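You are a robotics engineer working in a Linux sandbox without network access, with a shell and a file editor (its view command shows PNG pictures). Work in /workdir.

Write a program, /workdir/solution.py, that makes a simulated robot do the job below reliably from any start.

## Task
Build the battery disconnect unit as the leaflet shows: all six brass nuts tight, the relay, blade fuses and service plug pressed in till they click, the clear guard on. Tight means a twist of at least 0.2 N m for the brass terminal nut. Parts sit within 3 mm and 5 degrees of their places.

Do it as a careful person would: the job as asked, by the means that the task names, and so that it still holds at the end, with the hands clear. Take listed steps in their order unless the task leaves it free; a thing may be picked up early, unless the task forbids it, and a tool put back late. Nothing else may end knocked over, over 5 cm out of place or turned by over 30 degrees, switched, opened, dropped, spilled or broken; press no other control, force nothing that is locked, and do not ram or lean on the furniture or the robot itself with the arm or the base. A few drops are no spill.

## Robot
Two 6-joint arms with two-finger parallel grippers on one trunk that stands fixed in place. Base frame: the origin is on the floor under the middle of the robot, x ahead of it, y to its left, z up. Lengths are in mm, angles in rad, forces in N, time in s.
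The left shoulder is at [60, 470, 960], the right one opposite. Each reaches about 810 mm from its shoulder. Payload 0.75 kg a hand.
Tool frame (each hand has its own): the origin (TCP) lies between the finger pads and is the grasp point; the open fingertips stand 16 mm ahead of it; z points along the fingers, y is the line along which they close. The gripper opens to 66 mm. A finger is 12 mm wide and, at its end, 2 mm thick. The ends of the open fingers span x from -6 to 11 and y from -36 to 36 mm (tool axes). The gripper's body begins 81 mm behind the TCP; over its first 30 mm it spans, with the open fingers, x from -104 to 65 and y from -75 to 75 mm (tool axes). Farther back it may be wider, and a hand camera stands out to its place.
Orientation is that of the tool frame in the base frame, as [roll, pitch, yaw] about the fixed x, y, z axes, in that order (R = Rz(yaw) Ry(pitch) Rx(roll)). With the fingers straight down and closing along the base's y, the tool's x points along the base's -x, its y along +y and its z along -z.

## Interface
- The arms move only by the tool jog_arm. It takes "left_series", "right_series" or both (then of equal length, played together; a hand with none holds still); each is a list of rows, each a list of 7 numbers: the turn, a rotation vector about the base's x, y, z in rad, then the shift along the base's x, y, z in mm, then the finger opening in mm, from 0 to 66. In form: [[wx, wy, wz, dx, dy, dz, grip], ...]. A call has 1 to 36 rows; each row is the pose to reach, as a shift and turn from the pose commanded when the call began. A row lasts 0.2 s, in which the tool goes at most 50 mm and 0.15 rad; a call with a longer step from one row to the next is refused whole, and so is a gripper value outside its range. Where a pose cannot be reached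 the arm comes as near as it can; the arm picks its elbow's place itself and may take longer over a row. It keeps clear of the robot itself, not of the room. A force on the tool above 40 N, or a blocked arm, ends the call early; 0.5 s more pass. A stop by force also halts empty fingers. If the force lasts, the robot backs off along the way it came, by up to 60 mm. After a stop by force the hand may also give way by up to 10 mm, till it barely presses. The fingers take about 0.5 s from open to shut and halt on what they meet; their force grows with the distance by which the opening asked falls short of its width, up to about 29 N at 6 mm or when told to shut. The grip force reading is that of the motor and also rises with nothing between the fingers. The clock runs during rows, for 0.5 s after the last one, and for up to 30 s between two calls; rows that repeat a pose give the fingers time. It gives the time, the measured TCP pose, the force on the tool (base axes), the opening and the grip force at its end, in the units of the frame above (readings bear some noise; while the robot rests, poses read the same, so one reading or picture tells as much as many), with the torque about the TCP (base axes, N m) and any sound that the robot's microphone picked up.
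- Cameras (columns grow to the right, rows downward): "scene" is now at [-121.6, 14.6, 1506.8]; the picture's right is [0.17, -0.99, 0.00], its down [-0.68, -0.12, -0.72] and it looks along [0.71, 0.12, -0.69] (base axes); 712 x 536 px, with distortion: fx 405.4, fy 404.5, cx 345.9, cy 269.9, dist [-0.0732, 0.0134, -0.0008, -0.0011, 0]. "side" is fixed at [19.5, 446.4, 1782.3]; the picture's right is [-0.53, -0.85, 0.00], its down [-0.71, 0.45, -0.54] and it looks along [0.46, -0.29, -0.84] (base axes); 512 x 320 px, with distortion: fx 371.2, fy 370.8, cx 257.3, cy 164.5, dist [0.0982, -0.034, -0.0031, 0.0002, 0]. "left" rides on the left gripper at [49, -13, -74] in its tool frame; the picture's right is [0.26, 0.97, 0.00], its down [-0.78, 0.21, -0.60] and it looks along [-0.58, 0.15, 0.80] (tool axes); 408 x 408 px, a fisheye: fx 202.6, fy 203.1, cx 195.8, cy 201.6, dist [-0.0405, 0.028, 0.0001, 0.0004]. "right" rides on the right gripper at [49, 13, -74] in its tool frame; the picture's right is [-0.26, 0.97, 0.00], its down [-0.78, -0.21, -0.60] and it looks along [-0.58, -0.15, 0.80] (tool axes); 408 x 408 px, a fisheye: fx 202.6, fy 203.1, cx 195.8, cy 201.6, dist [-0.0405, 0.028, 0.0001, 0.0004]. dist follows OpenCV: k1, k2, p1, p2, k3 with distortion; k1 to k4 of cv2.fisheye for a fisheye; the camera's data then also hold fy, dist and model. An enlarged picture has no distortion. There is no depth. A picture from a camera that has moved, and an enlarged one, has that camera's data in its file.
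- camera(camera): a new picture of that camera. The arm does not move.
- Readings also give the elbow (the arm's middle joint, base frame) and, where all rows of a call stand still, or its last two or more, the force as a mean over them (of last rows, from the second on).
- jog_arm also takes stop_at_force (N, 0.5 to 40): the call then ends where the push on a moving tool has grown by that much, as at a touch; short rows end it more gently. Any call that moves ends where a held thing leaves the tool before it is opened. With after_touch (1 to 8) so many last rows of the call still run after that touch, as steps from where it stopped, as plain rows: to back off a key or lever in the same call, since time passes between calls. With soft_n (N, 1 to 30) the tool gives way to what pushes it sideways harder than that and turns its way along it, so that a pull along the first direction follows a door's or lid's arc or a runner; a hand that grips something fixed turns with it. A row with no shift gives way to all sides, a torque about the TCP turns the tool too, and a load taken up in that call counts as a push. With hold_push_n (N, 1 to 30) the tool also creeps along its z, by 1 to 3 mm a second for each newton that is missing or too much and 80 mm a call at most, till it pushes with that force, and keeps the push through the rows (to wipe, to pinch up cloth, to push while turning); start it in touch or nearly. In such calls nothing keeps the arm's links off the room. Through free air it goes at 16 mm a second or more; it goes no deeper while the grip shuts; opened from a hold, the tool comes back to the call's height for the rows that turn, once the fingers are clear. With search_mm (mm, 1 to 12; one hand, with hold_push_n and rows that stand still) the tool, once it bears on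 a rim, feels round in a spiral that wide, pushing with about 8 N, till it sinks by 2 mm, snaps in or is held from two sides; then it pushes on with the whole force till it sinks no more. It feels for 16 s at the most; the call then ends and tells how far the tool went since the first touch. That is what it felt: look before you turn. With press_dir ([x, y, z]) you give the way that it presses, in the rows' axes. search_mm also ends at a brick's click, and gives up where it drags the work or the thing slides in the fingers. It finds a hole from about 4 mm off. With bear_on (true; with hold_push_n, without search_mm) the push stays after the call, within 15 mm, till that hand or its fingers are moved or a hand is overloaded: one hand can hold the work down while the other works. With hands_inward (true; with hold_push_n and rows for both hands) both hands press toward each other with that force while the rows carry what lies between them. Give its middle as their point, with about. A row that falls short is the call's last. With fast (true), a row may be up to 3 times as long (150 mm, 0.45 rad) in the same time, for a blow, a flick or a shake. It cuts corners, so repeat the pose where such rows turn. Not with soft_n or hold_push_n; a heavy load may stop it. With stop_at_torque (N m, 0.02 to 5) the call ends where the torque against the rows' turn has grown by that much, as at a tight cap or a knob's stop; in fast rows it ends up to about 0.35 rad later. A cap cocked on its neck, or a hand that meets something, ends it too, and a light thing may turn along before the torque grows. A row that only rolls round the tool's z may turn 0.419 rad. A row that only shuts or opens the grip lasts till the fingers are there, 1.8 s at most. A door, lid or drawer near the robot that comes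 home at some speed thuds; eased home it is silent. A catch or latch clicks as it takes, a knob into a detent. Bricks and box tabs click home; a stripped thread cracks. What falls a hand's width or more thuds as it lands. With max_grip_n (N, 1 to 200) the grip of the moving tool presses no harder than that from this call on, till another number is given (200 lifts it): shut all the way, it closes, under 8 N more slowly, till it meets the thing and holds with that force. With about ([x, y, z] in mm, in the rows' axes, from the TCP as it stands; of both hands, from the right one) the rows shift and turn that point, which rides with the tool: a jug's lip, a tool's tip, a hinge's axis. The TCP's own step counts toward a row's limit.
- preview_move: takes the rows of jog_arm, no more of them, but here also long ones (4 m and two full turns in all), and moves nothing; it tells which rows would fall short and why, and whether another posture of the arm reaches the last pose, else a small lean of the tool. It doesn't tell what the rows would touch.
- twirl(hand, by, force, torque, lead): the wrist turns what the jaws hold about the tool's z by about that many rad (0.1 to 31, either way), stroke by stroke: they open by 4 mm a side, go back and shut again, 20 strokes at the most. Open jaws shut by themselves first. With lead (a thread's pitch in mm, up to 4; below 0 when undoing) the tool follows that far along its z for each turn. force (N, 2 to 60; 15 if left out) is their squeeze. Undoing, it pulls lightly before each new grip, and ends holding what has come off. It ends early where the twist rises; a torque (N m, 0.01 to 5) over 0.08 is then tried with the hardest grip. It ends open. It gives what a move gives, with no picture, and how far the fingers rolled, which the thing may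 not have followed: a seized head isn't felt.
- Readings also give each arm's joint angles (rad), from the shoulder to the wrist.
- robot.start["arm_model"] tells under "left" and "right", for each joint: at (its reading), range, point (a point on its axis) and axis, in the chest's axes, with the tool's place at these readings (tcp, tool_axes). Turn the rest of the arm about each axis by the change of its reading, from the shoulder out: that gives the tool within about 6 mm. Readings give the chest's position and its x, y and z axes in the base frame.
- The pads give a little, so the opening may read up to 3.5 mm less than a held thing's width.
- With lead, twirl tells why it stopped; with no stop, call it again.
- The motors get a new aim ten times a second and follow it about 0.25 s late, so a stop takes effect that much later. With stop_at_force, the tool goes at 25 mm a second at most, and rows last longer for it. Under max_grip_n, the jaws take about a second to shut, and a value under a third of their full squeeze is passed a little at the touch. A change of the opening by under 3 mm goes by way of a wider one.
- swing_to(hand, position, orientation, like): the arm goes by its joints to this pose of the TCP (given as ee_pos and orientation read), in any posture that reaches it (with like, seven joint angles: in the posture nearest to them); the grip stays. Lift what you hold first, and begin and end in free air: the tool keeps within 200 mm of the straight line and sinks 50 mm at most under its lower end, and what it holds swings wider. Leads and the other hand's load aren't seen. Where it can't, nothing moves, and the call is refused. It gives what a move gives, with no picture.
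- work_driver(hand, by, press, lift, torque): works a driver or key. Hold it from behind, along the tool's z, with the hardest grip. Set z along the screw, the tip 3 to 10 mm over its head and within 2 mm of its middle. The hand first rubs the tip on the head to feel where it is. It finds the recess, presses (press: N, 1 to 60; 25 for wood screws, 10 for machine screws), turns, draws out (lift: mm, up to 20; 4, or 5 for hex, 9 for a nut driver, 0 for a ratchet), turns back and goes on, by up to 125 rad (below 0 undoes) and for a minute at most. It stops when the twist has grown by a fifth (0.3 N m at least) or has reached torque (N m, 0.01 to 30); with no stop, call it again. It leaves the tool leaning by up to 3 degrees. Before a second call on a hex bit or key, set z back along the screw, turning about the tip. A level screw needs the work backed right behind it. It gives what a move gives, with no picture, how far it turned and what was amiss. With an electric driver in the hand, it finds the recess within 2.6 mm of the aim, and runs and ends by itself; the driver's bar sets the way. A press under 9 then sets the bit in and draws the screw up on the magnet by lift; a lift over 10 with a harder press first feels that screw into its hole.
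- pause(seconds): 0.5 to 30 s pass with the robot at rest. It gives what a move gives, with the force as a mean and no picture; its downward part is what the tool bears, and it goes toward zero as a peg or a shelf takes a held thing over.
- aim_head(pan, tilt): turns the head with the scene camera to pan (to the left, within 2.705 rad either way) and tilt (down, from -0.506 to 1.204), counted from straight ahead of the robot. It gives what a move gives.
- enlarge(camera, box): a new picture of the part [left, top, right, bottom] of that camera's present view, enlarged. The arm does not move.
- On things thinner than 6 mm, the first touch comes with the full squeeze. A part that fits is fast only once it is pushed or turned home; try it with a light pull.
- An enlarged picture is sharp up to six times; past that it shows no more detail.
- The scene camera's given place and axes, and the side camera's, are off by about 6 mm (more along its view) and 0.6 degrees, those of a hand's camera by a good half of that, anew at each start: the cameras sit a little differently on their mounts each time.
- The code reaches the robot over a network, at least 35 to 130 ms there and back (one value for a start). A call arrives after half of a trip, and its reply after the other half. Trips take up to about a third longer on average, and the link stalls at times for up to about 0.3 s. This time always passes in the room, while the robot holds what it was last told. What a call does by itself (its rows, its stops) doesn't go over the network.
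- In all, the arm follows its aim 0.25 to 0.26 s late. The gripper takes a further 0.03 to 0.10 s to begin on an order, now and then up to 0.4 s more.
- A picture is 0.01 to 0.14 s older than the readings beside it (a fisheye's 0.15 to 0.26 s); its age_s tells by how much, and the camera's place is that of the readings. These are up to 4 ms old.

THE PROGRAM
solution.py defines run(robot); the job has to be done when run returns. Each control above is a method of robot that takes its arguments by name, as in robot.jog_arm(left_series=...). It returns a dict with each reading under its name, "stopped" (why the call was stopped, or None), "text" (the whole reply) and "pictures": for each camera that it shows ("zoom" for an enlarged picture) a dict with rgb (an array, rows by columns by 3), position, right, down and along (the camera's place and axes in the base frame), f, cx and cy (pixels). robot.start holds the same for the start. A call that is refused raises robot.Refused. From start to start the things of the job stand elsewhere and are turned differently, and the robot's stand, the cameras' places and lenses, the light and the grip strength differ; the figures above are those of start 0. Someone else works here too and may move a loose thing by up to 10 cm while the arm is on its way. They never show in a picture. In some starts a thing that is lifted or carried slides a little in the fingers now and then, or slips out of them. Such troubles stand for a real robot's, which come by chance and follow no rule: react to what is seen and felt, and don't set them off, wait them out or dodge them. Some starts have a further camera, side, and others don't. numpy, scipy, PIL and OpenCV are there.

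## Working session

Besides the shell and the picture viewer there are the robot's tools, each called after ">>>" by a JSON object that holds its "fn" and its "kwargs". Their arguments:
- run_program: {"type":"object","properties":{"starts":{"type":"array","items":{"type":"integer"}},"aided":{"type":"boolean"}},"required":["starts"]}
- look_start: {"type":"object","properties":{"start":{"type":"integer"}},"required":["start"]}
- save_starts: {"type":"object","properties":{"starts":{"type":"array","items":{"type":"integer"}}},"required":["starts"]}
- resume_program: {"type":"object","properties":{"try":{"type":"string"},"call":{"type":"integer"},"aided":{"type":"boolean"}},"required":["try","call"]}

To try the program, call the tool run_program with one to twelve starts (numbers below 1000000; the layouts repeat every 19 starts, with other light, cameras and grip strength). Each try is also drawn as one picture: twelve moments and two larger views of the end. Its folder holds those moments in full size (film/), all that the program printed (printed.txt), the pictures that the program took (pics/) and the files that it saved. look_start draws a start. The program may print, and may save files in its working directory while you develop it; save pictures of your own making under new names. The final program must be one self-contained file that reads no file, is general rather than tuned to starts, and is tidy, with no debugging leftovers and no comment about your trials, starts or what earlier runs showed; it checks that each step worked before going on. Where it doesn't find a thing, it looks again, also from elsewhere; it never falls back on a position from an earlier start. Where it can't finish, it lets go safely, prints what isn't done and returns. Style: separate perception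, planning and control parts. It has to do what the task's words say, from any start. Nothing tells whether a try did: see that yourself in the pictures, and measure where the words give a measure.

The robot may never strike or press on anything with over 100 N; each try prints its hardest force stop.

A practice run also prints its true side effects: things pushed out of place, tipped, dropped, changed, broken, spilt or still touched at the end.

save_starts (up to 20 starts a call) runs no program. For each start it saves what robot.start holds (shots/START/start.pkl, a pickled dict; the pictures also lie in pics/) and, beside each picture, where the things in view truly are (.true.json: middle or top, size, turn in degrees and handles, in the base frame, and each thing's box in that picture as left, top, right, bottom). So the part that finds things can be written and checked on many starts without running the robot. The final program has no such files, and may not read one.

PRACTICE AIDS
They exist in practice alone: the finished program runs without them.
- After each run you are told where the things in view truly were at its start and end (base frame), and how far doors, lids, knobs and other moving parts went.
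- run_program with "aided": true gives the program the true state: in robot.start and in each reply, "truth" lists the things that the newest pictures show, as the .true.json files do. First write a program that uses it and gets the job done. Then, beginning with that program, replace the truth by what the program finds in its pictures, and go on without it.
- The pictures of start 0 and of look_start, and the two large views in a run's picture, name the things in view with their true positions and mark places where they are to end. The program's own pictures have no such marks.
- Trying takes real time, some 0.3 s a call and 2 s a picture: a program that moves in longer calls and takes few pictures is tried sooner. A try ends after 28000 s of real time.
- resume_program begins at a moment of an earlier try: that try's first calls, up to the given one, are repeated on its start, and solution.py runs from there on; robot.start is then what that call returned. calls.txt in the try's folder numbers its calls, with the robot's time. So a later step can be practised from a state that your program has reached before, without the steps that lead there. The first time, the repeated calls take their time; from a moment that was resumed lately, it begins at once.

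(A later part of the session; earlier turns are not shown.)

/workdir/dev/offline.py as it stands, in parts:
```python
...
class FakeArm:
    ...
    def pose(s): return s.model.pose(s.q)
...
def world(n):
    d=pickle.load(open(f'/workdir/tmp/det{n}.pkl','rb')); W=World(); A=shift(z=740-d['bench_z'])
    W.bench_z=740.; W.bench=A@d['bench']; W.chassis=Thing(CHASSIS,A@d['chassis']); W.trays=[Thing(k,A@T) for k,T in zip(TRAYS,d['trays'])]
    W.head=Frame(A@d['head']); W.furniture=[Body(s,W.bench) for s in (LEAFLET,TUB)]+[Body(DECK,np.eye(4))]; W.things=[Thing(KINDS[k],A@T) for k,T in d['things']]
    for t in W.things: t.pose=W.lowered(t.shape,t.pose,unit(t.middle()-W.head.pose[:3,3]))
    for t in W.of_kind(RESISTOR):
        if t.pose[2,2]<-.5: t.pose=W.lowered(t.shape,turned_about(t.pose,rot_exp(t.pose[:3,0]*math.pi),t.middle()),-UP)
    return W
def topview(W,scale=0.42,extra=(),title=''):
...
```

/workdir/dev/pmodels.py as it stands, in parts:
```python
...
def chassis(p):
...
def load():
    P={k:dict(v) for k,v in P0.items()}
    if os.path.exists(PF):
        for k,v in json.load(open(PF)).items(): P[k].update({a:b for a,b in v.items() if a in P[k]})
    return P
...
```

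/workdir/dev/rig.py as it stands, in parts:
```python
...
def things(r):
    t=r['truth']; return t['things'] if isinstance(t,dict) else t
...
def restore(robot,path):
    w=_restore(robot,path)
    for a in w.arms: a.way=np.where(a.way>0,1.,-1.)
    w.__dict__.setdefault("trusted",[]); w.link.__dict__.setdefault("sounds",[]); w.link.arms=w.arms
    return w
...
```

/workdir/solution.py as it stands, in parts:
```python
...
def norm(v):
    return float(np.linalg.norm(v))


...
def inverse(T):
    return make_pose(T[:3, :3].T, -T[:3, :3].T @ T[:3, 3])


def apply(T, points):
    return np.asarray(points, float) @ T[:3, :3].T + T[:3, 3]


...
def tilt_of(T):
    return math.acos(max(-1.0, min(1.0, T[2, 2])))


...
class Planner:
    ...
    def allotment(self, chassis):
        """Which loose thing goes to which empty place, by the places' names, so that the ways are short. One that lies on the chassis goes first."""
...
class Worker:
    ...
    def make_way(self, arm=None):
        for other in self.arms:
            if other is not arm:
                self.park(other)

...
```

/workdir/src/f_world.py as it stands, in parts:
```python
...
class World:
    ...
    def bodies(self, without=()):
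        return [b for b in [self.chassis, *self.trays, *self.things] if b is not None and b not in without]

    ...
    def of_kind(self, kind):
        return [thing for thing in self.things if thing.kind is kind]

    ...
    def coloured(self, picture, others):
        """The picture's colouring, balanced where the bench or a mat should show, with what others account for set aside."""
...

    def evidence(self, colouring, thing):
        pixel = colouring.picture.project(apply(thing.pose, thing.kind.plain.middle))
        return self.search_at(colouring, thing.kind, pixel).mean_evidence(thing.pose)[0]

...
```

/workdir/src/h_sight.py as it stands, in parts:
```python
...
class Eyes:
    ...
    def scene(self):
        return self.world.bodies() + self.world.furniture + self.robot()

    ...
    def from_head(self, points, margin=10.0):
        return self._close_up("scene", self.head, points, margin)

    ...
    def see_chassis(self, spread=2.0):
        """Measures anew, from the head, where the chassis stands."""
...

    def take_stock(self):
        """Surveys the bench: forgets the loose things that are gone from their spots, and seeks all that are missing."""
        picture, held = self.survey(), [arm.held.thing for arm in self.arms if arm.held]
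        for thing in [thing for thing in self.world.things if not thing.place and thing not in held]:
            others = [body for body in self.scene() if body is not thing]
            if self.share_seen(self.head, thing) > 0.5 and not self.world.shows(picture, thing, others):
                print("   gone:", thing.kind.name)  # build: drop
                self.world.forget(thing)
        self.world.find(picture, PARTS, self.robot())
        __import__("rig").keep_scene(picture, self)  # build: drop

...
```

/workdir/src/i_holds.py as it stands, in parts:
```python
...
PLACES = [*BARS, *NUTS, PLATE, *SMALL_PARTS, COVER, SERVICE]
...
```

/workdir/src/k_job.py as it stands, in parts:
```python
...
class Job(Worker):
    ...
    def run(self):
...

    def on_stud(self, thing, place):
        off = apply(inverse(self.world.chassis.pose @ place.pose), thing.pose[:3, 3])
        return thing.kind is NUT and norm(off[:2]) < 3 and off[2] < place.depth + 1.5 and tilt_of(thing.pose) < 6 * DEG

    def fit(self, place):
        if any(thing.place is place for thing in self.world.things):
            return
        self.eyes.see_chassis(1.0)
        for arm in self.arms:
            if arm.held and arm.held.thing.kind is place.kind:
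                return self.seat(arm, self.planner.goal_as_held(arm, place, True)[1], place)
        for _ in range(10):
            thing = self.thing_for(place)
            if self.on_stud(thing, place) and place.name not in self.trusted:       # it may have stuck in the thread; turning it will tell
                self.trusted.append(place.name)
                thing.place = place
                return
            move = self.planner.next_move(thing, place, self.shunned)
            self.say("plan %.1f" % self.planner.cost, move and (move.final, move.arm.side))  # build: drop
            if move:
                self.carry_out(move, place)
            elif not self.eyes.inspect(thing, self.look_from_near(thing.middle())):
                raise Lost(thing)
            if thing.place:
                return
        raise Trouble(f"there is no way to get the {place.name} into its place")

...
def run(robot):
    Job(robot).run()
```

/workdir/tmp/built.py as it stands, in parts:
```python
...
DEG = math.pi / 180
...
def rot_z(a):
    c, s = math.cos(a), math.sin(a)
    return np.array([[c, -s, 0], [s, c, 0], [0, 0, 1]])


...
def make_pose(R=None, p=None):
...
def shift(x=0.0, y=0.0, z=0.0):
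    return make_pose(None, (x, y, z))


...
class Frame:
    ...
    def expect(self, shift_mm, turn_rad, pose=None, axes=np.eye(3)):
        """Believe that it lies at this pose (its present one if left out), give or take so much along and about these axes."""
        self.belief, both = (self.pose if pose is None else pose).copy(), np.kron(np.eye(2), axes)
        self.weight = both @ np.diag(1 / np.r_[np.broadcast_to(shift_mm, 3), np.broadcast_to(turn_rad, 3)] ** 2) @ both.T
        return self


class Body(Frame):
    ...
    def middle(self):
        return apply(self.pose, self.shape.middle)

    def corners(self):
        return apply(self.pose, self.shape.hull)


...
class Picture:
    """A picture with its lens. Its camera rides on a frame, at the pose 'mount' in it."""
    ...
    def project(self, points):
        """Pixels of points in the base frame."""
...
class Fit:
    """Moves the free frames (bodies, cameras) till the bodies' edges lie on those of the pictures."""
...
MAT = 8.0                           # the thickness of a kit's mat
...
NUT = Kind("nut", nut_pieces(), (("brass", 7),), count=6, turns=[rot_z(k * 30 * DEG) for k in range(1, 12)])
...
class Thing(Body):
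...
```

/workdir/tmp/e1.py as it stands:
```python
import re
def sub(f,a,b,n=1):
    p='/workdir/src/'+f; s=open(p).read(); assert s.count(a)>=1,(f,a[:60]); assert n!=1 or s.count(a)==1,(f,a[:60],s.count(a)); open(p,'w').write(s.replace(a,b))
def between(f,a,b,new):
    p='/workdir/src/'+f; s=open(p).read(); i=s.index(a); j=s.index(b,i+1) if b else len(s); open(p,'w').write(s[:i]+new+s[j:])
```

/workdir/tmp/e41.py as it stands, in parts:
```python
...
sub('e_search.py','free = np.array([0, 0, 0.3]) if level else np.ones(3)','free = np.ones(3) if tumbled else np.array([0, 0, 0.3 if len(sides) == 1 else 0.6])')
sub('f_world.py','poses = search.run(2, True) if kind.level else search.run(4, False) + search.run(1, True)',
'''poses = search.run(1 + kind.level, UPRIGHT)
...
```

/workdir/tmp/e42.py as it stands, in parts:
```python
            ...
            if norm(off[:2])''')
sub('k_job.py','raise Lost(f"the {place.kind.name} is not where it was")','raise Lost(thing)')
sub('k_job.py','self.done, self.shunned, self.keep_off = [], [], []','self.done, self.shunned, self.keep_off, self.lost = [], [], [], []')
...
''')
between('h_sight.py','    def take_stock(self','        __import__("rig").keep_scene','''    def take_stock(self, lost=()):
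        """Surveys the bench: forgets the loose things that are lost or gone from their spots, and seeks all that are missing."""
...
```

View /workdir/runs/046_start52/film.png

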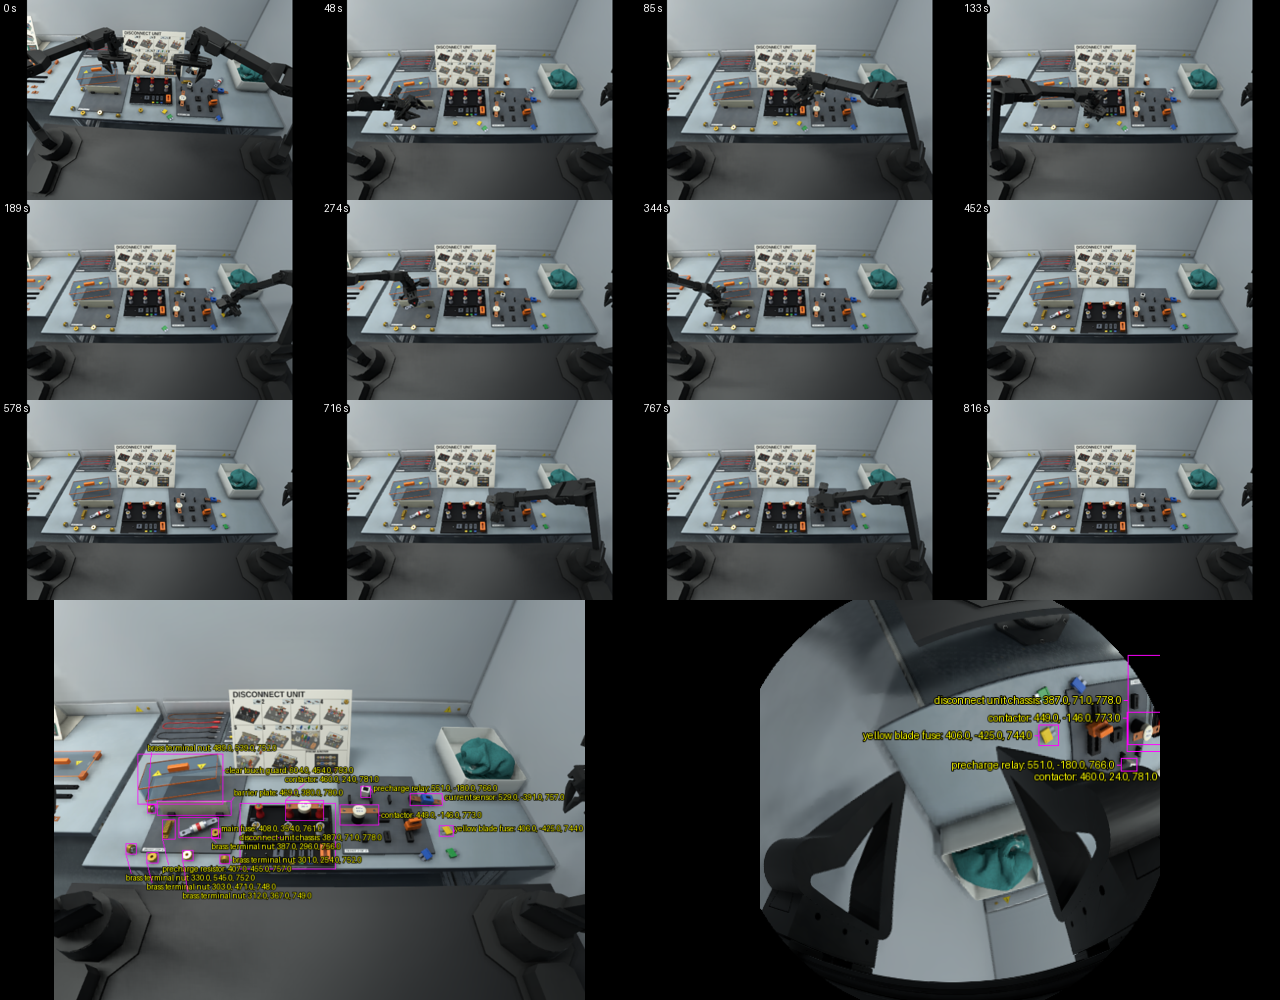

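```bash
cd /workdir; sed -n 262,330p runs/046_start52/calls.txt | awk '{printf "%s %s %s| ", $1,$2,$4}'; echo; ls runs/046_start52/pics | grep png | sed -n 165,260p | tr '\n' ' '; head -c 700 runs/046_start52/pics/604_zoom.json; cat tmp/cat.py; cat tmp/offline.py | head -50
```

```text
262 408.4 enlarge| 263 408.6 enlarge| 264 414.7 jog_arm| 265 414.8 enlarge| 266 417.6 jog_arm| 267 419.1 jog_arm| 268 421.6 jog_arm| 269 423.3 jog_arm| 270 423.4 enlarge| 271 431.3 jog_arm| 272 432.2 swing_to| 273 433.0 swing_to| 274 434.0 jog_arm| 275 435.9 jog_arm| 276 441.0 jog_arm| 277 441.1 enlarge| 278 446.4 jog_arm| 279 446.5 enlarge| 280 451.4 jog_arm| 281 451.5 camera| 282 451.7 enlarge| 283 451.8 enlarge| 284 451.9 enlarge| 285 452.1 enlarge| 286 452.2 enlarge| 287 452.3 enlarge| 288 452.4 enlarge| 289 452.6 enlarge| 290 452.7 enlarge| 291 452.8 enlarge| 292 452.9 enlarge| 293 453.0 enlarge| 294 453.2 enlarge| 295 453.3 enlarge| 296 453.4 enlarge| 297 453.5 enlarge| 298 453.6 enlarge| 299 453.8 enlarge| 300 458.3 enlarge| 301 464.2 jog_arm| 302 464.3 enlarge| 303 467.3 jog_arm| 304 468.8 jog_arm| 305 470.6 jog_arm| 306 470.8 camera| 307 478.9 jog_arm| 308 485.7 jog_arm| 309 487.5 jog_arm| 310 487.6 camera| 311 487.8 enlarge| 312 496.2 jog_arm| 313 503.4 jog_arm| 314 503.5 camera| 315 505.6 jog_arm| 316 506.7 jog_arm| 317 508.5 jog_arm| 318 508.6 enlarge| 319 514.6 jog_arm| 320 514.7 enlarge| 321 515.0 camera| 322 515.1 enlarge| 323 515.2 enlarge| 324 515.3 enlarge| 325 515.4 enlarge| 326 515.6 enlarge| 327 515.7 enlarge| 328 515.8 enlarge| 329 516.0 enlarge| 330 516.1 enlarge| 
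321_zoom.png 322_zoom.png 323_zoom.png 324_zoom.png 325_zoom.png 326_zoom.png 327_zoom.png 328_zoom.png 329_zoom.png 330_zoom.png 331_zoom.png 332_zoom.png 333_zoom.png 334_zoom.png 336_zoom.png 340_right.png 345_right.png 346_zoom.png 349_right.png 354_zoom.png 356_zoom.png 357_scene.png 358_zoom.png 359_zoom.png 360_zoom.png 361_zoom.png 362_zoom.png 363_zoom.png 364_zoom.png 365_zoom.png 366_zoom.png 367_zoom.png 368_zoom.png 369_zoom.png 370_zoom.png 371_zoom.png 372_zoom.png 373_zoom.png 374_zoom.png 375_zoom.png 376_zoom.png 378_zoom.png 382_right.png 387_right.png 388_zoom.png 391_right.png 395_zoom.png 397_zoom.png 399_scene.png 400_zoom.png 401_zoom.png 402_zoom.png 403_zoom.png 404_zoom.png 405_zoom.png 406_zoom.png 407_zoom.png 408_zoom.png 409_zoom.png 410_zoom.png 411_zoom.png 412_zoom.png 413_zoom.png 414_zoom.png 415_zoom.png 416_zoom.png 417_zoom.png 418_zoom.png 420_zoom.png 425_zoom.png 428_zoom.png 429_zoom.png 432_zoom.png 436_zoom.png 438_zoom.png 439_scene.png 440_zoom.png 441_zoom.png 442_zoom.png 443_zoom.png 444_zoom.png 445_zoom.png 446_zoom.png 447_zoom.png 448_zoom.png 449_zoom.png 450_zoom.png 451_zoom.png 452_zoom.png 453_zoom.png 454_zoom.png 455_zoom.png 456_zoom.png 457_zoom.png 458_zoom.png 460_zoom.png {"position": [439.8, -265.1, 838.1], "right": [-0.9889, 0.0762, 0.1278], "down": [0.1393, 0.1728, 0.9751], "along": [0.0523, 0.982, -0.1815], "f": 580.5, "cx": 242.5, "cy": 449.8, "age_s": 0.203}# stack debugging pictures: cat.py WIDTH files...
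import sys,cv2,numpy as np
W=int(sys.argv[1]); rows=[[]]; x=0
for f in sys.argv[2:]:
    im=cv2.imread(f)
    if im.shape[1]>W: im=cv2.resize(im,(W,im.shape[0]*W//im.shape[1]),interpolation=cv2.INTER_AREA)
    if x+im.shape[1]>W: rows.append([]); x=0
    rows[-1].append(im); x+=im.shape[1]
out=[]
for r in rows:
    h=max(i.shape[0] for i in r); a=np.zeros((h,W,3),np.uint8); x=0
    for i in r: a[:i.shape[0],x:x+i.shape[1]]=i; x+=i.shape[1]
    out.append(a)
cv2.imwrite('/workdir/tmp/a.png',np.vstack(out))cat: tmp/offline.py: No such file or directory
```

```bash
cd /workdir; ls runs/046_start52/pics | grep png | sed -n 150,166p | tr '\n' ' '; cat > tmp/mo.py <<'E'
import sys,cv2,numpy as np,glob
d=sys.argv[1]; ims=[]
for n in sys.argv[2:]:
    f=glob.glob(f'/workdir/runs/{d}/pics/{int(n):03d}_*.png')[0]; im=cv2.imread(f); im=cv2.resize(im,(im.shape[1]*380//im.shape[0],380)); cv2.putText(im,f.split('/')[-1],(5,20),0,.6,(0,255,255),2); cv2.imwrite(f'/tmp/m{n}.png',im); print(f'/tmp/m{n}.png')
E
./py tmp/cat.py 1300 $(./py tmp/mo.py 046_start52 305 312 314 340 345 346); cat dev/offline.py | head -60
```

```text
273_zoom.png 274_zoom.png 275_zoom.png 294_zoom.png 295_zoom.png 297_zoom.png 303_zoom.png 311_zoom.png 313_zoom.png 315_scene.png 316_zoom.png 317_zoom.png 318_zoom.png 319_zoom.png 320_zoom.png 321_zoom.png 322_zoom.png from rig import *
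class FakeArm:
    def __init__(s,side):
        s.side=side; s.chain=Chain(side); s.held=None; s.opening=66
        cam=make_pose(np.array([[.26*(1 if side=='left' else -1),-.78,-.58],[.97,.21*(1 if side=='left' else -1),.15*(1 if side=='left' else -1)],[0,-.6,.8]]),(49,-13 if side=='left' else 13,-74))
        s.model=Calibration(s.chain,cam); s.q=Worker.rest_posture(s)
    def joints(s): return s.q
    def pose(s): return s.model.pose(s.q)
    def width(s): return s.opening
KINDS={k.name:k for k in PARTS}
def world(n):
    d=pickle.load(open(f'/workdir/tmp/det{n}.pkl','rb')); W=World(); A=shift(z=740-d['bench_z'])
    W.bench_z=740.; W.bench=A@d['bench']; W.chassis=Thing(CHASSIS,A@d['chassis']); W.trays=[Thing(k,A@T) for k,T in zip(TRAYS,d['trays'])]
    W.head=Frame(A@d['head']); W.furniture=[Body(s,W.bench) for s in (LEAFLET,TUB)]+[Body(DECK,np.eye(4))]; W.things=[Thing(KINDS[k],A@T) for k,T in d['things']]
    for t in W.things: t.pose=W.lowered(t.shape,t.pose,unit(t.middle()-W.head.pose[:3,3]))
    for t in W.of_kind(RESISTOR):
        if t.pose[2,2]<-.5: t.pose=W.lowered(t.shape,turned_about(t.pose,rot_exp(t.pose[:3,0]*math.pi),t.middle()),-UP)
    return W
def topview(W,scale=0.42,extra=(),title=''):
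    im=np.full((int(760*scale),int(1400*scale),3),235,np.uint8)
    def px(p): p=np.asarray(p); return np.round(16*scale*np.stack([700-p[...,1],900-p[...,0]],-1)).astype(np.int32)
    cv2.polylines(im,[px(apply(W.bench,[(BENCH_X[0],BENCH_Y[0],0),(BENCH_X[1],BENCH_Y[0],0),(BENCH_X[1],BENCH_Y[1],0),(BENCH_X[0],BENCH_Y[1],0)]))],True,(0,0,0),1,cv2.LINE_AA,4)
    names=list(COLOURS); ps=[(apply(b.pose,p.points),COLOURS[names[p.material]] if names[p.material]!='mat' else (170,175,185)) for b in W.bodies()+W.furniture+list(extra) for p in b.shape.pieces]
    for P,c in sorted(ps,key=lambda t:t[0][:,2].max()): cv2.fillConvexPoly(im,cv2.convexHull(px(P)),c,cv2.LINE_AA,4)
    for y in (470,-470):
        for r in (575,700): cv2.circle(im,tuple(px((60,y,0))),int(16*scale*r),(255,0,255),1,cv2.LINE_AA,4)
    return label(im,title)Traceback (most recent call last):
  File "/workdir/tmp/mo.py", line 4, in <module>
    f=glob.glob(f'/workdir/runs/{d}/pics/{int(n):03d}_*.png')[0]; im=cv2.imread(f); im=cv2.resize(im,(im.shape[1]*380//im.shape[0],380)); cv2.putText(im,f.split('/')[-1],(5,20),0,.6,(0,255,255),2); cv2.imwrite(f'/tmp/m{n}.png',im); print(f'/tmp/m{n}.png')
      ~~~~~~~~~~~~~~~~~~~~~~~~~~~~~~~~~~~~~~~~~~~~~~~~~~~~~~~^^^
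IndexError: list index out of range
Traceback (most recent call last):
  File "/workdir/tmp/cat.py", line 11, in <module>
    h=max(i.shape[0] for i in r); a=np.zeros((h,W,3),np.uint8); x=0
ValueError: max() iterable argument is empty
```

```bash
cd /workdir; ./py tmp/cat.py 1300 $(./py tmp/mo.py 046_start52 303 311 313 340 345 346)
```

```text
(no output)
```

View /workdir/tmp/a.png

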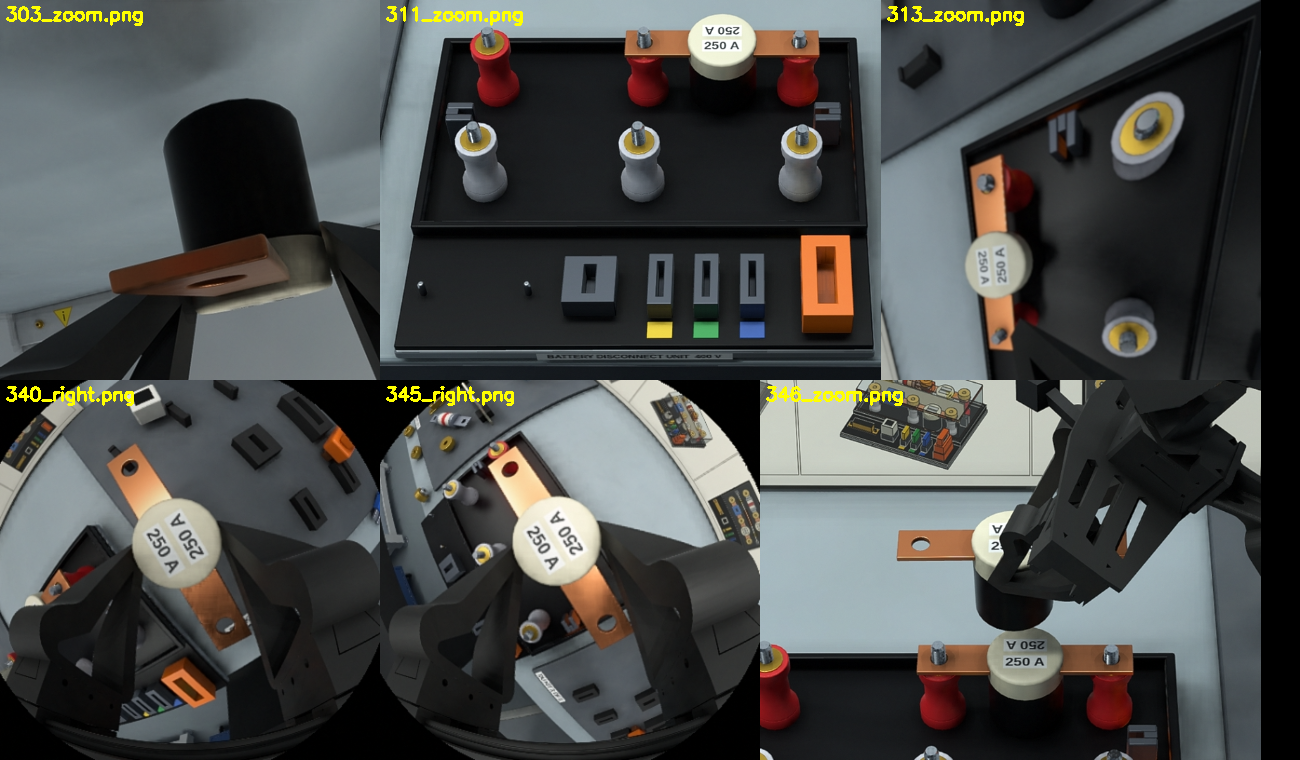

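```bash
cd /workdir; grep -n "class Picture" -A32 src/c_fitting.py | head -60; grep -n "def quality" -A16 src/c_fitting.py; cat > tmp/ls38.py <<'E'
import json,glob,sys
for d in sys.argv[1:]:
    out=[]
    for f in sorted(glob.glob(f'/workdir/runs/{d}/pics/*_zoom.json'),key=lambda f:int(f.split('/')[-1].split('_')[0])):
        j=json.load(open(f))
        if j['position'][2]>1300: out.append((int(f.split('/')[-1].split('_')[0]),round(j['f']),round(j['cx']),round(j['cy'])))
    from collections import Counter
    print(Counter(o[1] for o in out).most_common(8))
    print([o for o in out if o[1]<2200][:90])
E
python3 tmp/ls38.py 046_start38 046_start52; cat runs/046_start52/pics/311_zoom.json
```

```text
12:class Picture:
13-    """A picture with its lens. Its camera rides on a frame, at the pose 'mount' in it."""
14-
15-    def __init__(self, shot, frame=None, mount=None):
16-        self.rgb = np.asarray(shot["rgb"])
17-        self.size = np.array(self.rgb.shape[1::-1])
18-        self.focal = np.array([shot["f"], shot.get("fy", shot["f"])], float)
19-        self.centre = np.array([shot["cx"], shot["cy"]], float) - 0.5
20-        self.model = shot.get("model")
21-        self.dist = np.asarray(shot.get("dist", np.zeros(5)), float)
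22-        self.frame = frame or Frame(self.stated_pose(shot))
23-        self.mount = np.eye(4) if mount is None else mount
24-        self._blurred = {}
25-
26-    @staticmethod
27-    def stated_pose(shot):
28-        u, _, v = np.linalg.svd(np.array([shot["right"], shot["down"], shot["along"]], float).T)
29-        return make_pose(u @ v, shot["position"])
30-
31-    @property
32-    def pose(self):
33-        return self.frame.pose @ self.mount
34-
35-    def project(self, points):
36-        """Pixels of points in the base frame."""
37-        p = apply(inverse(self.pose), points)
38-        if self.model == "fisheye":
39-            r = np.maximum(np.hypot(p[..., 0], p[..., 1]), 1e-9)
40-            a = np.arctan2(r, p[..., 2])
41-            xy = p[..., :2] * (a * np.polyval(np.r_[self.dist[::-1], 1], a * a) / r)[..., None]
42-        else:
43-            xy = p[..., :2] / np.maximum(p[..., 2:], 1.0)
44-            if self.model:
218:    def quality(self, body=None, picture=None):
219-        """The share of edge points that were found, and how many there are."""
220-        chosen = [e.support() for e in self.edges if body in (None, e.body) and picture in (None, e.picture)]
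221-        found, total = np.sum(chosen, 0) if chosen else (0, 0)
222-        return found / max(total, 1e-6), total
223-
224-    def _jacobian(self, edges):
225-        points, g = edges.gradients()
226-        J = np.zeros((edges.count, len(self.prior)))
227-        for k, frame in enumerate(self.free):
228-            sign = (frame is edges.body) - (frame is edges.picture.frame)
229-            if sign:
230-                J[:, 6 * k:6 * k + 6] = sign * np.c_[g, np.cross(points - frame.pose[:3, 3], g)]
231-        return J
232-
233-    def _strain(self):
234-        return np.concatenate([difference(f.belief, f.pose) for f in self.free])
[(2120, 19), (2125, 13), (2122, 11), (1948, 10), (2143, 10), (1953, 9), (2128, 7), (2114, 6)]
[(8, 1785, 1611, 471), (9, 1890, 1141, 478), (10, 1950, 629, 482), (11, 1948, 93, 482), (12, 1881, -419, 478), (13, 1766, -883, 470), (14, 1791, 1614, 244), (15, 1897, 1143, 243), (16, 1956, 629, 244), (17, 1953, 92, 244), (18, 1886, -420, 244), (19, 1773, -887, 244), (20, 1778, 1607, 17), (21, 1885, 1140, 10), (22, 1948, 629, 6), (23, 1945, 92, 6), (24, 1875, -417, 10), (25, 1759, -879, 19), (96, 2132, 705, 60), (102, 2127, 514, 362), (104, 1786, 1606, 471), (105, 1892, 1136, 478), (106, 1953, 618, 482), (107, 1948, 87, 482), (108, 1879, -429, 478), (109, 1764, -893, 470), (110, 1793, 1610, 244), (111, 1897, 1138, 243), (112, 1956, 618, 244), (113, 1953, 87, 244), (114, 1885, -430, 244), (115, 1770, -896, 244), (116, 1779, 1603, 17), (117, 1886, 1135, 9), (118, 1948, 618, 6), (119, 1945, 87, 6), (120, 1874, -428, 10), (121, 1756, -889, 19), (124, 2114, 570, 59), (134, 2075, 1096, 244), (140, 2077, 1079, 212), (144, 2120, 176, 286), (153, 2021, -588, 148), (158, 2042, -576, 117), (161, 2117, 154, 74), (167, 2118, 148, 115), (170, 2036, -621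, 383), (176, 2024, -600, 347), (179, 2105, 29, 550), (186, 2124, 23, 622), (212, 2133, 35, 350), (218, 2112, 26, 401), (222, 2122, 289, 142), (227, 2120, 292, 113), (230, 2142, 294, 108), (237, 2122, 286, 155), (241, 2055, 1226, 316), (247, 2058, 1209, 283), (250, 2048, -485, 318), (256, 2045, -496, 372), (260, 2125, 340, 127), (265, 2143, 343, 90), (268, 2143, 343, 90), (275, 2143, 337, 132), (278, 2030, 1352, 212), (283, 2049, 1341, 179), (286, 2101, -254, 440), (290, 2101, -254, 440), (296, 2077, -263, 485), (299, 2120, 346, 113), (304, 2125, 346, 85), (308, 2125, 346, 85), (317, 1970, 1606, 198), (322, 1974, 1585, 166), (339, 2123, 394, 80), (342, 2122, 394, 77), (348, 2124, 397, 119), (354, 1996, 1594, 314), (359, 1984, 1560, 288), (362, 1786, 1606, 471), (363, 1892, 1136, 478), (364, 1953, 618, 482), (365, 1948, 87, 482), (366, 1879, -429, 478), (367, 1764, -893, 470), (368, 1793, 1610, 244), (369, 1897, 1138, 243), (370, 1956, 618, 244), (371, 1953, 87, 244), (372, 1885, -430, 244)]
[(1959, 20), (2168, 18), (2092, 10), (2164, 10), (2162, 10), (1949, 10), (1978, 10), (2167, 10)]
[(9, 1969, 1781, 517), (10, 2092, 1247, 526), (11, 2164, 667, 532), (12, 2162, 59, 532), (13, 2080, -518, 526), (14, 1949, -1042, 516), (15, 1978, 1786, 244), (16, 2099, 1249, 244), (17, 2168, 667, 244), (18, 2167, 60, 244), (19, 2089, -521, 244), (20, 1959, -1048, 244), (21, 1959, 1776, -33), (22, 2086, 1246, -44), (23, 2159, 667, -49), (24, 2156, 60, -49), (25, 2073, -517, -43), (26, 1939, -1037, -31), (104, 1968, 1781, 522), (105, 2092, 1253, 532), (106, 2164, 667, 537), (107, 2162, 65, 537), (108, 2082, -514, 532), (109, 1949, -1042, 521), (110, 1978, 1786, 244), (111, 2100, 1255, 244), (112, 2168, 667, 244), (113, 2167, 65, 244), (114, 2090, -516, 244), (115, 1959, -1048, 244), (116,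 1959, 1776, -33), (117, 2085, 1251, -43), (118, 2159, 667, -49), (119, 2156, 65, -49), (120, 2075, -512, -43), (121, 1939, -1037, -31), (258, 1968, 1781, 522), (259, 2092, 1253, 532), (260, 2164, 667, 537), (261, 2162, 65, 537), (262, 2082, -514, 532), (263, 1949, -1042, 521), (264, 1978, 1786, 244), (265, 2100, 1255, 244), (266, 2168, 667, 244), (267, 2167, 65, 244), (268, 2090, -516, 244), (269, 1959, -1048, 244), (270, 1959, 1776, -33), (271, 2085, 1251, -43), (272, 2159, 667, -49), (273, 2156, 65, -49), (274, 2075, -512, -43), (275, 1939, -1037, -31), (294, 2024, 526, 31), (295, 2168, 541, 22), (311, 2119, 539, 28), (316, 1968, 1781, 522), (317, 2092, 1253, 532), (318, 2164, 667, 537), (319, 2162, 65, 537), (320, 2082, -514, 532), (321, 1949, -1042, 521), (322, 1978, 1786, 244), (323, 2100, 1255, 244), (324, 2168, 667, 244), (325, 2167, 65, 244), (326, 2090, -516, 244), (327, 1959, -1048, 244), (328, 1959, 1776, -33), (329, 2085, 1251, -43), (330, 2159, 667, -49), (331, 2156, 65, -49), (332, 2075, -512, -43), (333, 1939, -1037, -31), (334, 2168, 541, 22), (356, 2119, 539, 28), (358, 1968, 1781, 522), (359, 2092, 1253, 532), (360, 2164, 667, 537), (361, 2162, 65, 537), (362, 2082, -514, 532), (363, 1949, -1042, 521), (364, 1978, 1786, 244), (365, 2100, 1255, 244), (366, 2168, 667, 244), (367, 2167, 65, 244), (368, 2090, -516, 244), (369, 1959, -1048, 244), (370, 1959, 1776, -33)]
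{"position": [-125.0, -0.0, 1499.4], "right": [-0.0001, -1.0, 0.0], "down": [-0.7523, 0.0001, -0.6589], "along": [0.6589, -0.0001, -0.7523], "f": 2119.0, "cx": 539.2, "cy": 27.8, "age_s": 0.046}
```

```bash
cd /workdir/tmp; cat > ed.py <<'E'
from e1 import *
sub('f_world.py','''    def evidence(self, colouring, thing):''','''    def seen_at(self, picture, kind, pose, others):
        """A thing of this kind that the picture shows at about this pose, by its edges and its colours; or None."""
        thing = Thing(kind, pose).expect((1, 1, 4), 2 * DEG)
        quality = Fit([(picture, thing)], [thing], others + [thing], 250).run((1.5, 0.8, 0.3), True, thing.middle()).quality()[0]
        self.last = quality, self.evidence(self.coloured(picture, []), thing), thing  # build: drop
        return thing if quality > 0.35 and self.evidence(self.coloured(picture, []), thing) > 0.3 else None

    def evidence(self, colouring, thing):''')
E
python3 ed.py; cd ..; cat > tmp/tp.py <<'E'
from offline import *
import json
from PIL import Image
d,x,y,yaw=sys.argv[1],*map(float,sys.argv[2:5]); first=int(sys.argv[5])
W=world(int(d.split('start')[1])%19); W.chassis.pose=make_pose(rot_z(yaw*DEG),(x,y,740)); W.things=[]
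done=[]
for f in sorted(glob.glob(f'/workdir/runs/{d}/pics/*_zoom.json'),key=lambda f:int(f.split('/')[-1].split('_')[0])):
    j=json.load(open(f)); n=int(f.split('/')[-1].split('_')[0])
    if j['position'][2]<1300 or n<first: continue
    j['rgb']=np.array(Image.open(f[:-4]+'png').convert('RGB')); pic=Picture(j)
    px=pic.project(W.chassis.corners()); 
    if np.abs((px.min(0)+px.max(0))/2-pic.size/2).max()>60 or not 0.8<(np.ptp(px,axis=0)/pic.size).max()<1.0: continue
    pic.frame.expect(8,0.7*DEG)
    for st in (6,3): Fit([(pic,W.chassis)],[pic.frame],W.bodies(),1000).run((st,2),search=True)
    q=Fit([(pic,W.chassis)],[pic.frame],W.bodies(),1000).run((1,.6)).quality()[0]
    s=f'{n} q{q:.2f} '; 
    for p in [p for p in PLACES if p not in done][:2]:
        t=W.seen_at(pic,p.kind,W.chassis.pose@shift(z=p.depth/2*(p.kind is NUT or p.clicks))@p.pose,W.bodies()+W.furniture); ql,ev,th=W.last
        s+=f'| {p.name} {ql:.2f} {ev:.2f} z{(th.pose-W.chassis.pose@p.pose)[2,3]:.1f} {"YES" if t else ""}'
        if t: t.pose=W.chassis.pose@p.pose; t.place=p; W.things.append(t); done.append(p)
    print(s,flush=True)
E
(./py tmp/tp.py 046_start38 484 69 -91 400 > tmp/tpa.txt 2>&1 & ./py tmp/tp.py 046_start52 387 71 -90 290 > tmp/tpb.txt 2>&1; wait); cat tmp/tpa.txt; head -8 tmp/tpb.txt
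```

```text
425 q0.44 | back contactor 0.49 0.31 z0.5 YES| front contactor 0.06 -0.17 z-1.8 
451 q0.40 | front contactor 0.49 0.40 z1.0 YES| main fuse 0.05 -0.22 z5.3 
477 q0.47 | main fuse 0.58 0.43 z0.5 YES| current sensor 0.11 -0.19 z-1.6 
503 q0.46 | current sensor 0.59 0.76 z1.3 YES| back left nut 0.03 -0.48 z3.4 
649 q0.49 | back left nut 0.65 0.84 z0.5 YES| back middle nut 0.09 -0.84 z-6.9 
954 q0.49 | back middle nut 0.25 0.29 z0.1 | back right nut 0.14 -0.54 z-6.7 
1155 q0.50 | back middle nut 0.63 0.83 z0.3 YES| back right nut 0.55 0.69 z0.1 YES
1192 q0.50 | front left nut 0.18 -0.44 z-6.4 | front middle nut 0.05 -0.39 z7.6 
1272 q0.49 | front left nut 0.54 0.82 z1.0 YES| front middle nut 0.05 -0.39 z7.6 
1388 q0.50 | front middle nut 0.52 0.80 z0.6 YES| front right nut 0.17 -0.39 z-4.4 
1505 q0.48 | front right nut 0.42 0.74 z-0.1 YES| barrier plate 0.15 -0.26 z9.1 
1530 q0.50 | barrier plate 0.85 -0.05 z0.0 | relay 0.31 -0.06 z5.9 
1584 q0.51 | barrier plate 0.86 0.13 z0.3 | relay 0.31 -0.05 z5.7 
1604 q0.50 | barrier plate 0.86 0.14 z0.2 | relay 0.32 -0.05 z5.8 
1624 q0.39 | barrier plate 0.53 -0.04 z0.7 | relay 0.81 0.71 z1.0 YES
1649 q0.44 | barrier plate 0.75 0.05 z1.0 | resistor 0.62 0.84 z-0.1 YES
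1680 q0.37 | barrier plate 0.70 0.13 z1.0 | yellow blade fuse 0.60 0.76 z0.9 YES
1720 q0.40 | barrier plate 0.69 0.16 z3.7 | green blade fuse 0.52 0.59 z1.8 YES
1742 q0.42 | barrier plate 0.86 0.13 z0.1 | blue blade fuse 0.55 0.66 z0.7 YES
1767 q0.42 | barrier plate 0.32 0.35 z-0.6 | guard 0.57 0.82 z-0.1 YES
294 q0.52 | back contactor 0.07 -0.20 z-6.3 | front contactor 0.09 -0.19 z-4.4 
295 q0.51 | back contactor 0.08 -0.20 z-7.0 | front contactor 0.09 -0.19 z-4.0 
311 q0.48 | back contactor 0.66 0.57 z1.5 YES| front contactor 0.08 -0.18 z-4.1 
334 q0.52 | front contactor 0.09 -0.18 z-5.8 | main fuse 0.08 -0.18 z-1.8 
356 q0.52 | front contactor 0.08 -0.18 z-4.2 | main fuse 0.08 -0.18 z-1.9 
376 q0.52 | front contactor 0.09 -0.18 z-5.0 | main fuse 0.08 -0.18 z-1.8 
397 q0.52 | front contactor 0.07 -0.18 z-3.8 | main fuse 0.08 -0.18 z-1.9 
418 q0.52 | front contactor 0.08 -0.18 z-4.8 | main fuse 0.08 -0.18 z-1.8 
```

```bash
cd /workdir/tmp; cat > ed.py <<'E'
from e1 import *
between('f_world.py','    def seen_at(self','    def evidence(self','')
sub('h_sight.py','''    def take_stock(self):''','''    def see_at(self, kind, pose):
        """A thing of this kind that the head sees at about this pose, by its edges and its colours; or None."""
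        thing = Thing(kind, pose).expect((1, 1, 4), 2 * DEG)
        picture = self.from_head(thing.corners(), 60)
        quality = Fit([(picture, thing)], [thing], self.scene() + [thing], 250).run((1.5, 0.8, 0.3), True, thing.middle()).quality()[0]
        return thing if quality > 0.3 and quality + self.world.evidence(self.world.coloured(picture, []), thing) > 0.6 else None

    def take_stock(self):''')
between('k_job.py','    def on_stud(self','    def fit(self','''    def ended_in(self, place):
        """Looks whether a thing that was lost has ended in this place, and tells whether it sits there.
        A nut on the stud may have stuck in the thread; turning it will tell, so it is given one chance."""
        goal = self.world.chassis.pose @ place.pose
        there = [thing for thing in self.world.of_kind(place.kind) if not thing.place and norm((thing.pose - goal)[:3, 3]) < 20]
        if not there:
            self.make_way()
            there = list(filter(None, (self.eyes.see_at(place.kind, shift(z=z) @ goal) for z in (0, place.depth - 2))))[:1]
            self.world.things += there
        for thing in there if place.name not in self.trusted else ():
            off = apply(inverse(goal), thing.pose[:3, 3])
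            turn = tilt_of(thing.pose) if place.kind is NUT else place.kind.off(thing.pose, goal)[1]
            if norm(off[:2]) < 3 and off[2] < (place.depth + 1.5 if place.kind is NUT else 2.6) and turn < 6 * DEG:
                self.trusted.append(place.name)
                thing.place = place
                return True
        return False

''')
sub('k_job.py','''            if self.on_stud(thing, place) and place.name not in self.trusted:       # it may have stuck in the thread; turning it will tell
                self.trusted.append(place.name)
                thing.place = place
                return
''','')
sub('k_job.py','''        self.eyes.see_chassis(1.0)
        for arm in self.arms:''','''        self.eyes.see_chassis(1.0)
        if any(thing.kind is place.kind for thing in self.lost) and self.ended_in(place):
            return
        for arm in self.arms:''')
E
python3 ed.py; cd ..; grep -n "def off" -B12 -A8 src/d_models.py; cat > tmp/tq.py <<'E'
from offline import *
import json
from PIL import Image
w=restore(None,'043_start35/ck_0260*')
j=json.load(open('/workdir/runs/046_start52/pics/311_zoom.json')); j['rgb']=np.array(Image.open('/workdir/runs/046_start52/pics/311_zoom.png').convert('RGB')); pic=Picture(j)
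W=w.world; W.chassis.pose=make_pose(rot_z(-90*DEG),(387,71,W.bench_z)); pic.frame.expect(8,0.7*DEG)
for st in (6,3): Fit([(pic,W.chassis)],[pic.frame],W.bodies(),1000).run((st,2),search=True)
Fit([(pic,W.chassis)],[pic.frame],W.bodies(),1000).run((1,.6))
w.eyes.from_head=lambda *a:pic
for p in PLACES:
    n=len(W.things); print(p.name,w.ended_in(p),len(W.things)-n,end='; ')
print(w.planner.allotment(W.chassis.pose).keys())
E
./py tmp/tq.py; python3 dev/build.py; ./py -c "
import importlib.util as u; s=u.spec_from_file_location('s','/workdir/solution.py'); m=u.module_from_spec(s); s.loader.exec_module(m); print('ok')"
```

```text
163-        flips = [rot_x(math.pi), rot_y(math.pi)] + [rot_z(math.pi / len(self.turns))] * int(abs((high - low) @ (1, -1, 0)) < 1)
164-        known, poses = list(self.turns), []
165-        for R in flips:
166-            if not self.level and min(norm(R - turn) for turn in known) > 0.1:
167-                known += list(R @ self.turns)
168-                poses.append(T @ turned_about(np.eye(4), R, (low + high) / 2))
169-        return poses
170-
171-    def nearest(self, T, S):
172-        """Of the poses that are the same as T by its symmetry, the one nearest to S."""
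173-        return T @ make_pose(self.turns[np.einsum("ij,sij->s", S[:3, :3], T[:3, :3] @ self.turns).argmax()])
174-
175:    def off(self, T, S):
176-        """How far two of its poses are apart (mm and rad), allowing for its symmetry."""
177-        return norm(apply(T, self.shape.middle) - apply(S, self.shape.middle)), norm(difference(self.nearest(T, S), S)[3:])
178-
179-
180-CHASSIS = Kind("chassis", chassis_pieces(), (("orange", 12), ("red", 90)), turns=(), level=True)
181-TRAYS = (Kind("left mat", left_tray_pieces()), Kind("right mat", right_tray_pieces()))
182-CONTACTOR = Kind("contactor", contactor_pieces(), (("cream", 10), ("copper", 30), ("black", 25)), count=2, weight=2.8)
183-SENSOR = Kind("current sensor", sensor_pieces(), (("blue", 10), ("copper", 30)), weight=0.8)
back contactor True 1; front contactor False 0; main fuse False 0; current sensor False 0; back left nut False 0; back middle nut False 0; back right nut False 0; front left nut False 0; front middle nut False 0; front right nut False 0; barrier plate False 0; relay False 0; resistor False 0; yellow blade fuse False 0; green blade fuse False 0; blue blade fuse False 0; guard False 0; service plug False 0; dict_keys(['front contactor', 'current sensor', 'main fuse', 'back left nut', 'back middle nut', 'back right nut', 'front left nut', 'front middle nut', 'front right nut', 'barrier plate', 'relay', 'resistor', 'yellow blade fuse', 'green blade fuse', 'blue blade fuse', 'guard', 'service plug'])
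never used: []
suspect: []
/workdir/solution.py 2860 lines, longest 172
ok
```

```bash
cd /workdir; cat > tmp/v16.py <<'E'
from offline import *
w=restore(None,'043_start35/ck_1063*'); W=w.world
t=[t for t in W.things if 'green' in t.kind.name][0]
print(t.pose, t.middle(), apply(inverse(W.bench),t.middle()), W.bench)
print(t.shape.bounds)
for p in t.shape.pieces: print(p.points.min(0),p.points.max(0))
print('corners in bench',apply(inverse(W.bench),t.corners()).min(0),apply(inverse(W.bench),t.corners()).max(0))
print('tray',apply(inverse(W.bench),W.trays[1].corners()).min(0),apply(inverse(W.bench),W.trays[1].corners()).max(0), MAT)
im=topview(W,2.5); cv2.imwrite('/workdir/tmp/b.png',im[450:1150,1750:2600,::-1])
E
./py tmp/v16.py; ls runs/043_start35/*inspect* | tail -12; grep -n -A14 "== green" runs/043_start35/printed.txt | cut -c1-160; ls shots/16/pics 2>/dev/null; grep -h -A8 -i "leaflet\|green" shots/16/pics/*scene*.true.json | tr -d '\n ' | cut -c1-900
```

```text
[[  -0.04    0.01   -1.    699.6 ]
 [   0.     -1.     -0.01 -163.64]
 [  -1.     -0.      0.04  744.48]
 [   0.      0.      0.      1.  ]] [ 682.72 -163.76  745.2 ] [226.08 200.73   3.88] [[ -0.01   1.     0.   484.65]
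 [ -1.    -0.01   0.    64.66]
 [  0.     0.     1.   741.31]
 [  0.     0.     0.     1.  ]]
[[ -4.16 -14.46  -0.06]
 [  4.16  14.46  33.86]]
[ -3.6  -14.35  11.8 ] [ 3.6  14.35 30.2 ]
[ -4.1 -14.4  30.2] [ 4.1 14.4 33.8]
[ -1.3 -10.8   0. ] [ 1.3 -2.9 11.8]
[-1.3  2.9  0. ] [ 1.3 10.8 11.8]
corners in bench [211.62 183.4    0.  ] [240.81 217.87   8.76]
tray [ 165.73 -165.23   -3.  ] [444.91 165.23  26.7 ] 8.0
runs/043_start35/f076_inspect.jpg
runs/043_start35/f084_inspect.jpg
runs/043_start35/f092_inspect.jpg
runs/043_start35/f100_inspect.jpg
runs/043_start35/f108_inspect.jpg
runs/043_start35/f114_inspect.jpg
runs/043_start35/f119_inspect.jpg
runs/043_start35/f125_inspect.jpg
runs/043_start35/f129_inspect.jpg
runs/043_start35/f136_inspect.jpg
runs/043_start35/f223_inspect.jpg
runs/043_start35/f250_inspect.jpg
304:[1063 1763s c112 f134] == green blade fuse
305-   chassis q 0.53 [ 0.01 -0.02 -0.02]
306-[1064 1763s c117 f135] plan 34.3 (False, 'right')
307-[1067 1774s c118 f136] take green blade fuse right off 0.7 0.7 tilt 40 up 2.0
308-   at grasp [ 0.38  0.3   2.11 -0.24  0.1  -0.11] width 0.0 7.9 24.3
309-Trouble: the fingers did not close on the green blade fuse.
310-[1069 1778s c118 f136] trouble
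311-   miss glide back_off [ 0.86 -1.    2.94 -0.02 -0.27 -0.04] q [0.44 1.   1.01 0.08 0.44 0.47] dq [-1.52 -5.75  2.9  -2.92 -1.37  0.63] way [ 1. -1.  1.  1.
312-   chassis q 0.55 [ 0.    0.06 -0.  ]
313-   shows green blade fuse 0.16
314-   gone: green blade fuse
315-   shows service plug 0.00
316-   gone: service plug
317-   chassis q 0.55 [ 0.   -0.05  0.  ]
318-   chassis q 0.55 [-0.01  0.05 -0.  ]
000_left.json
000_left.png
000_left.true.json
000_right.json
000_right.png
000_right.true.json
000_scene.json
000_scene.png
000_scene.true.json
000_side.json
000_side.png
000_side.true.json
```

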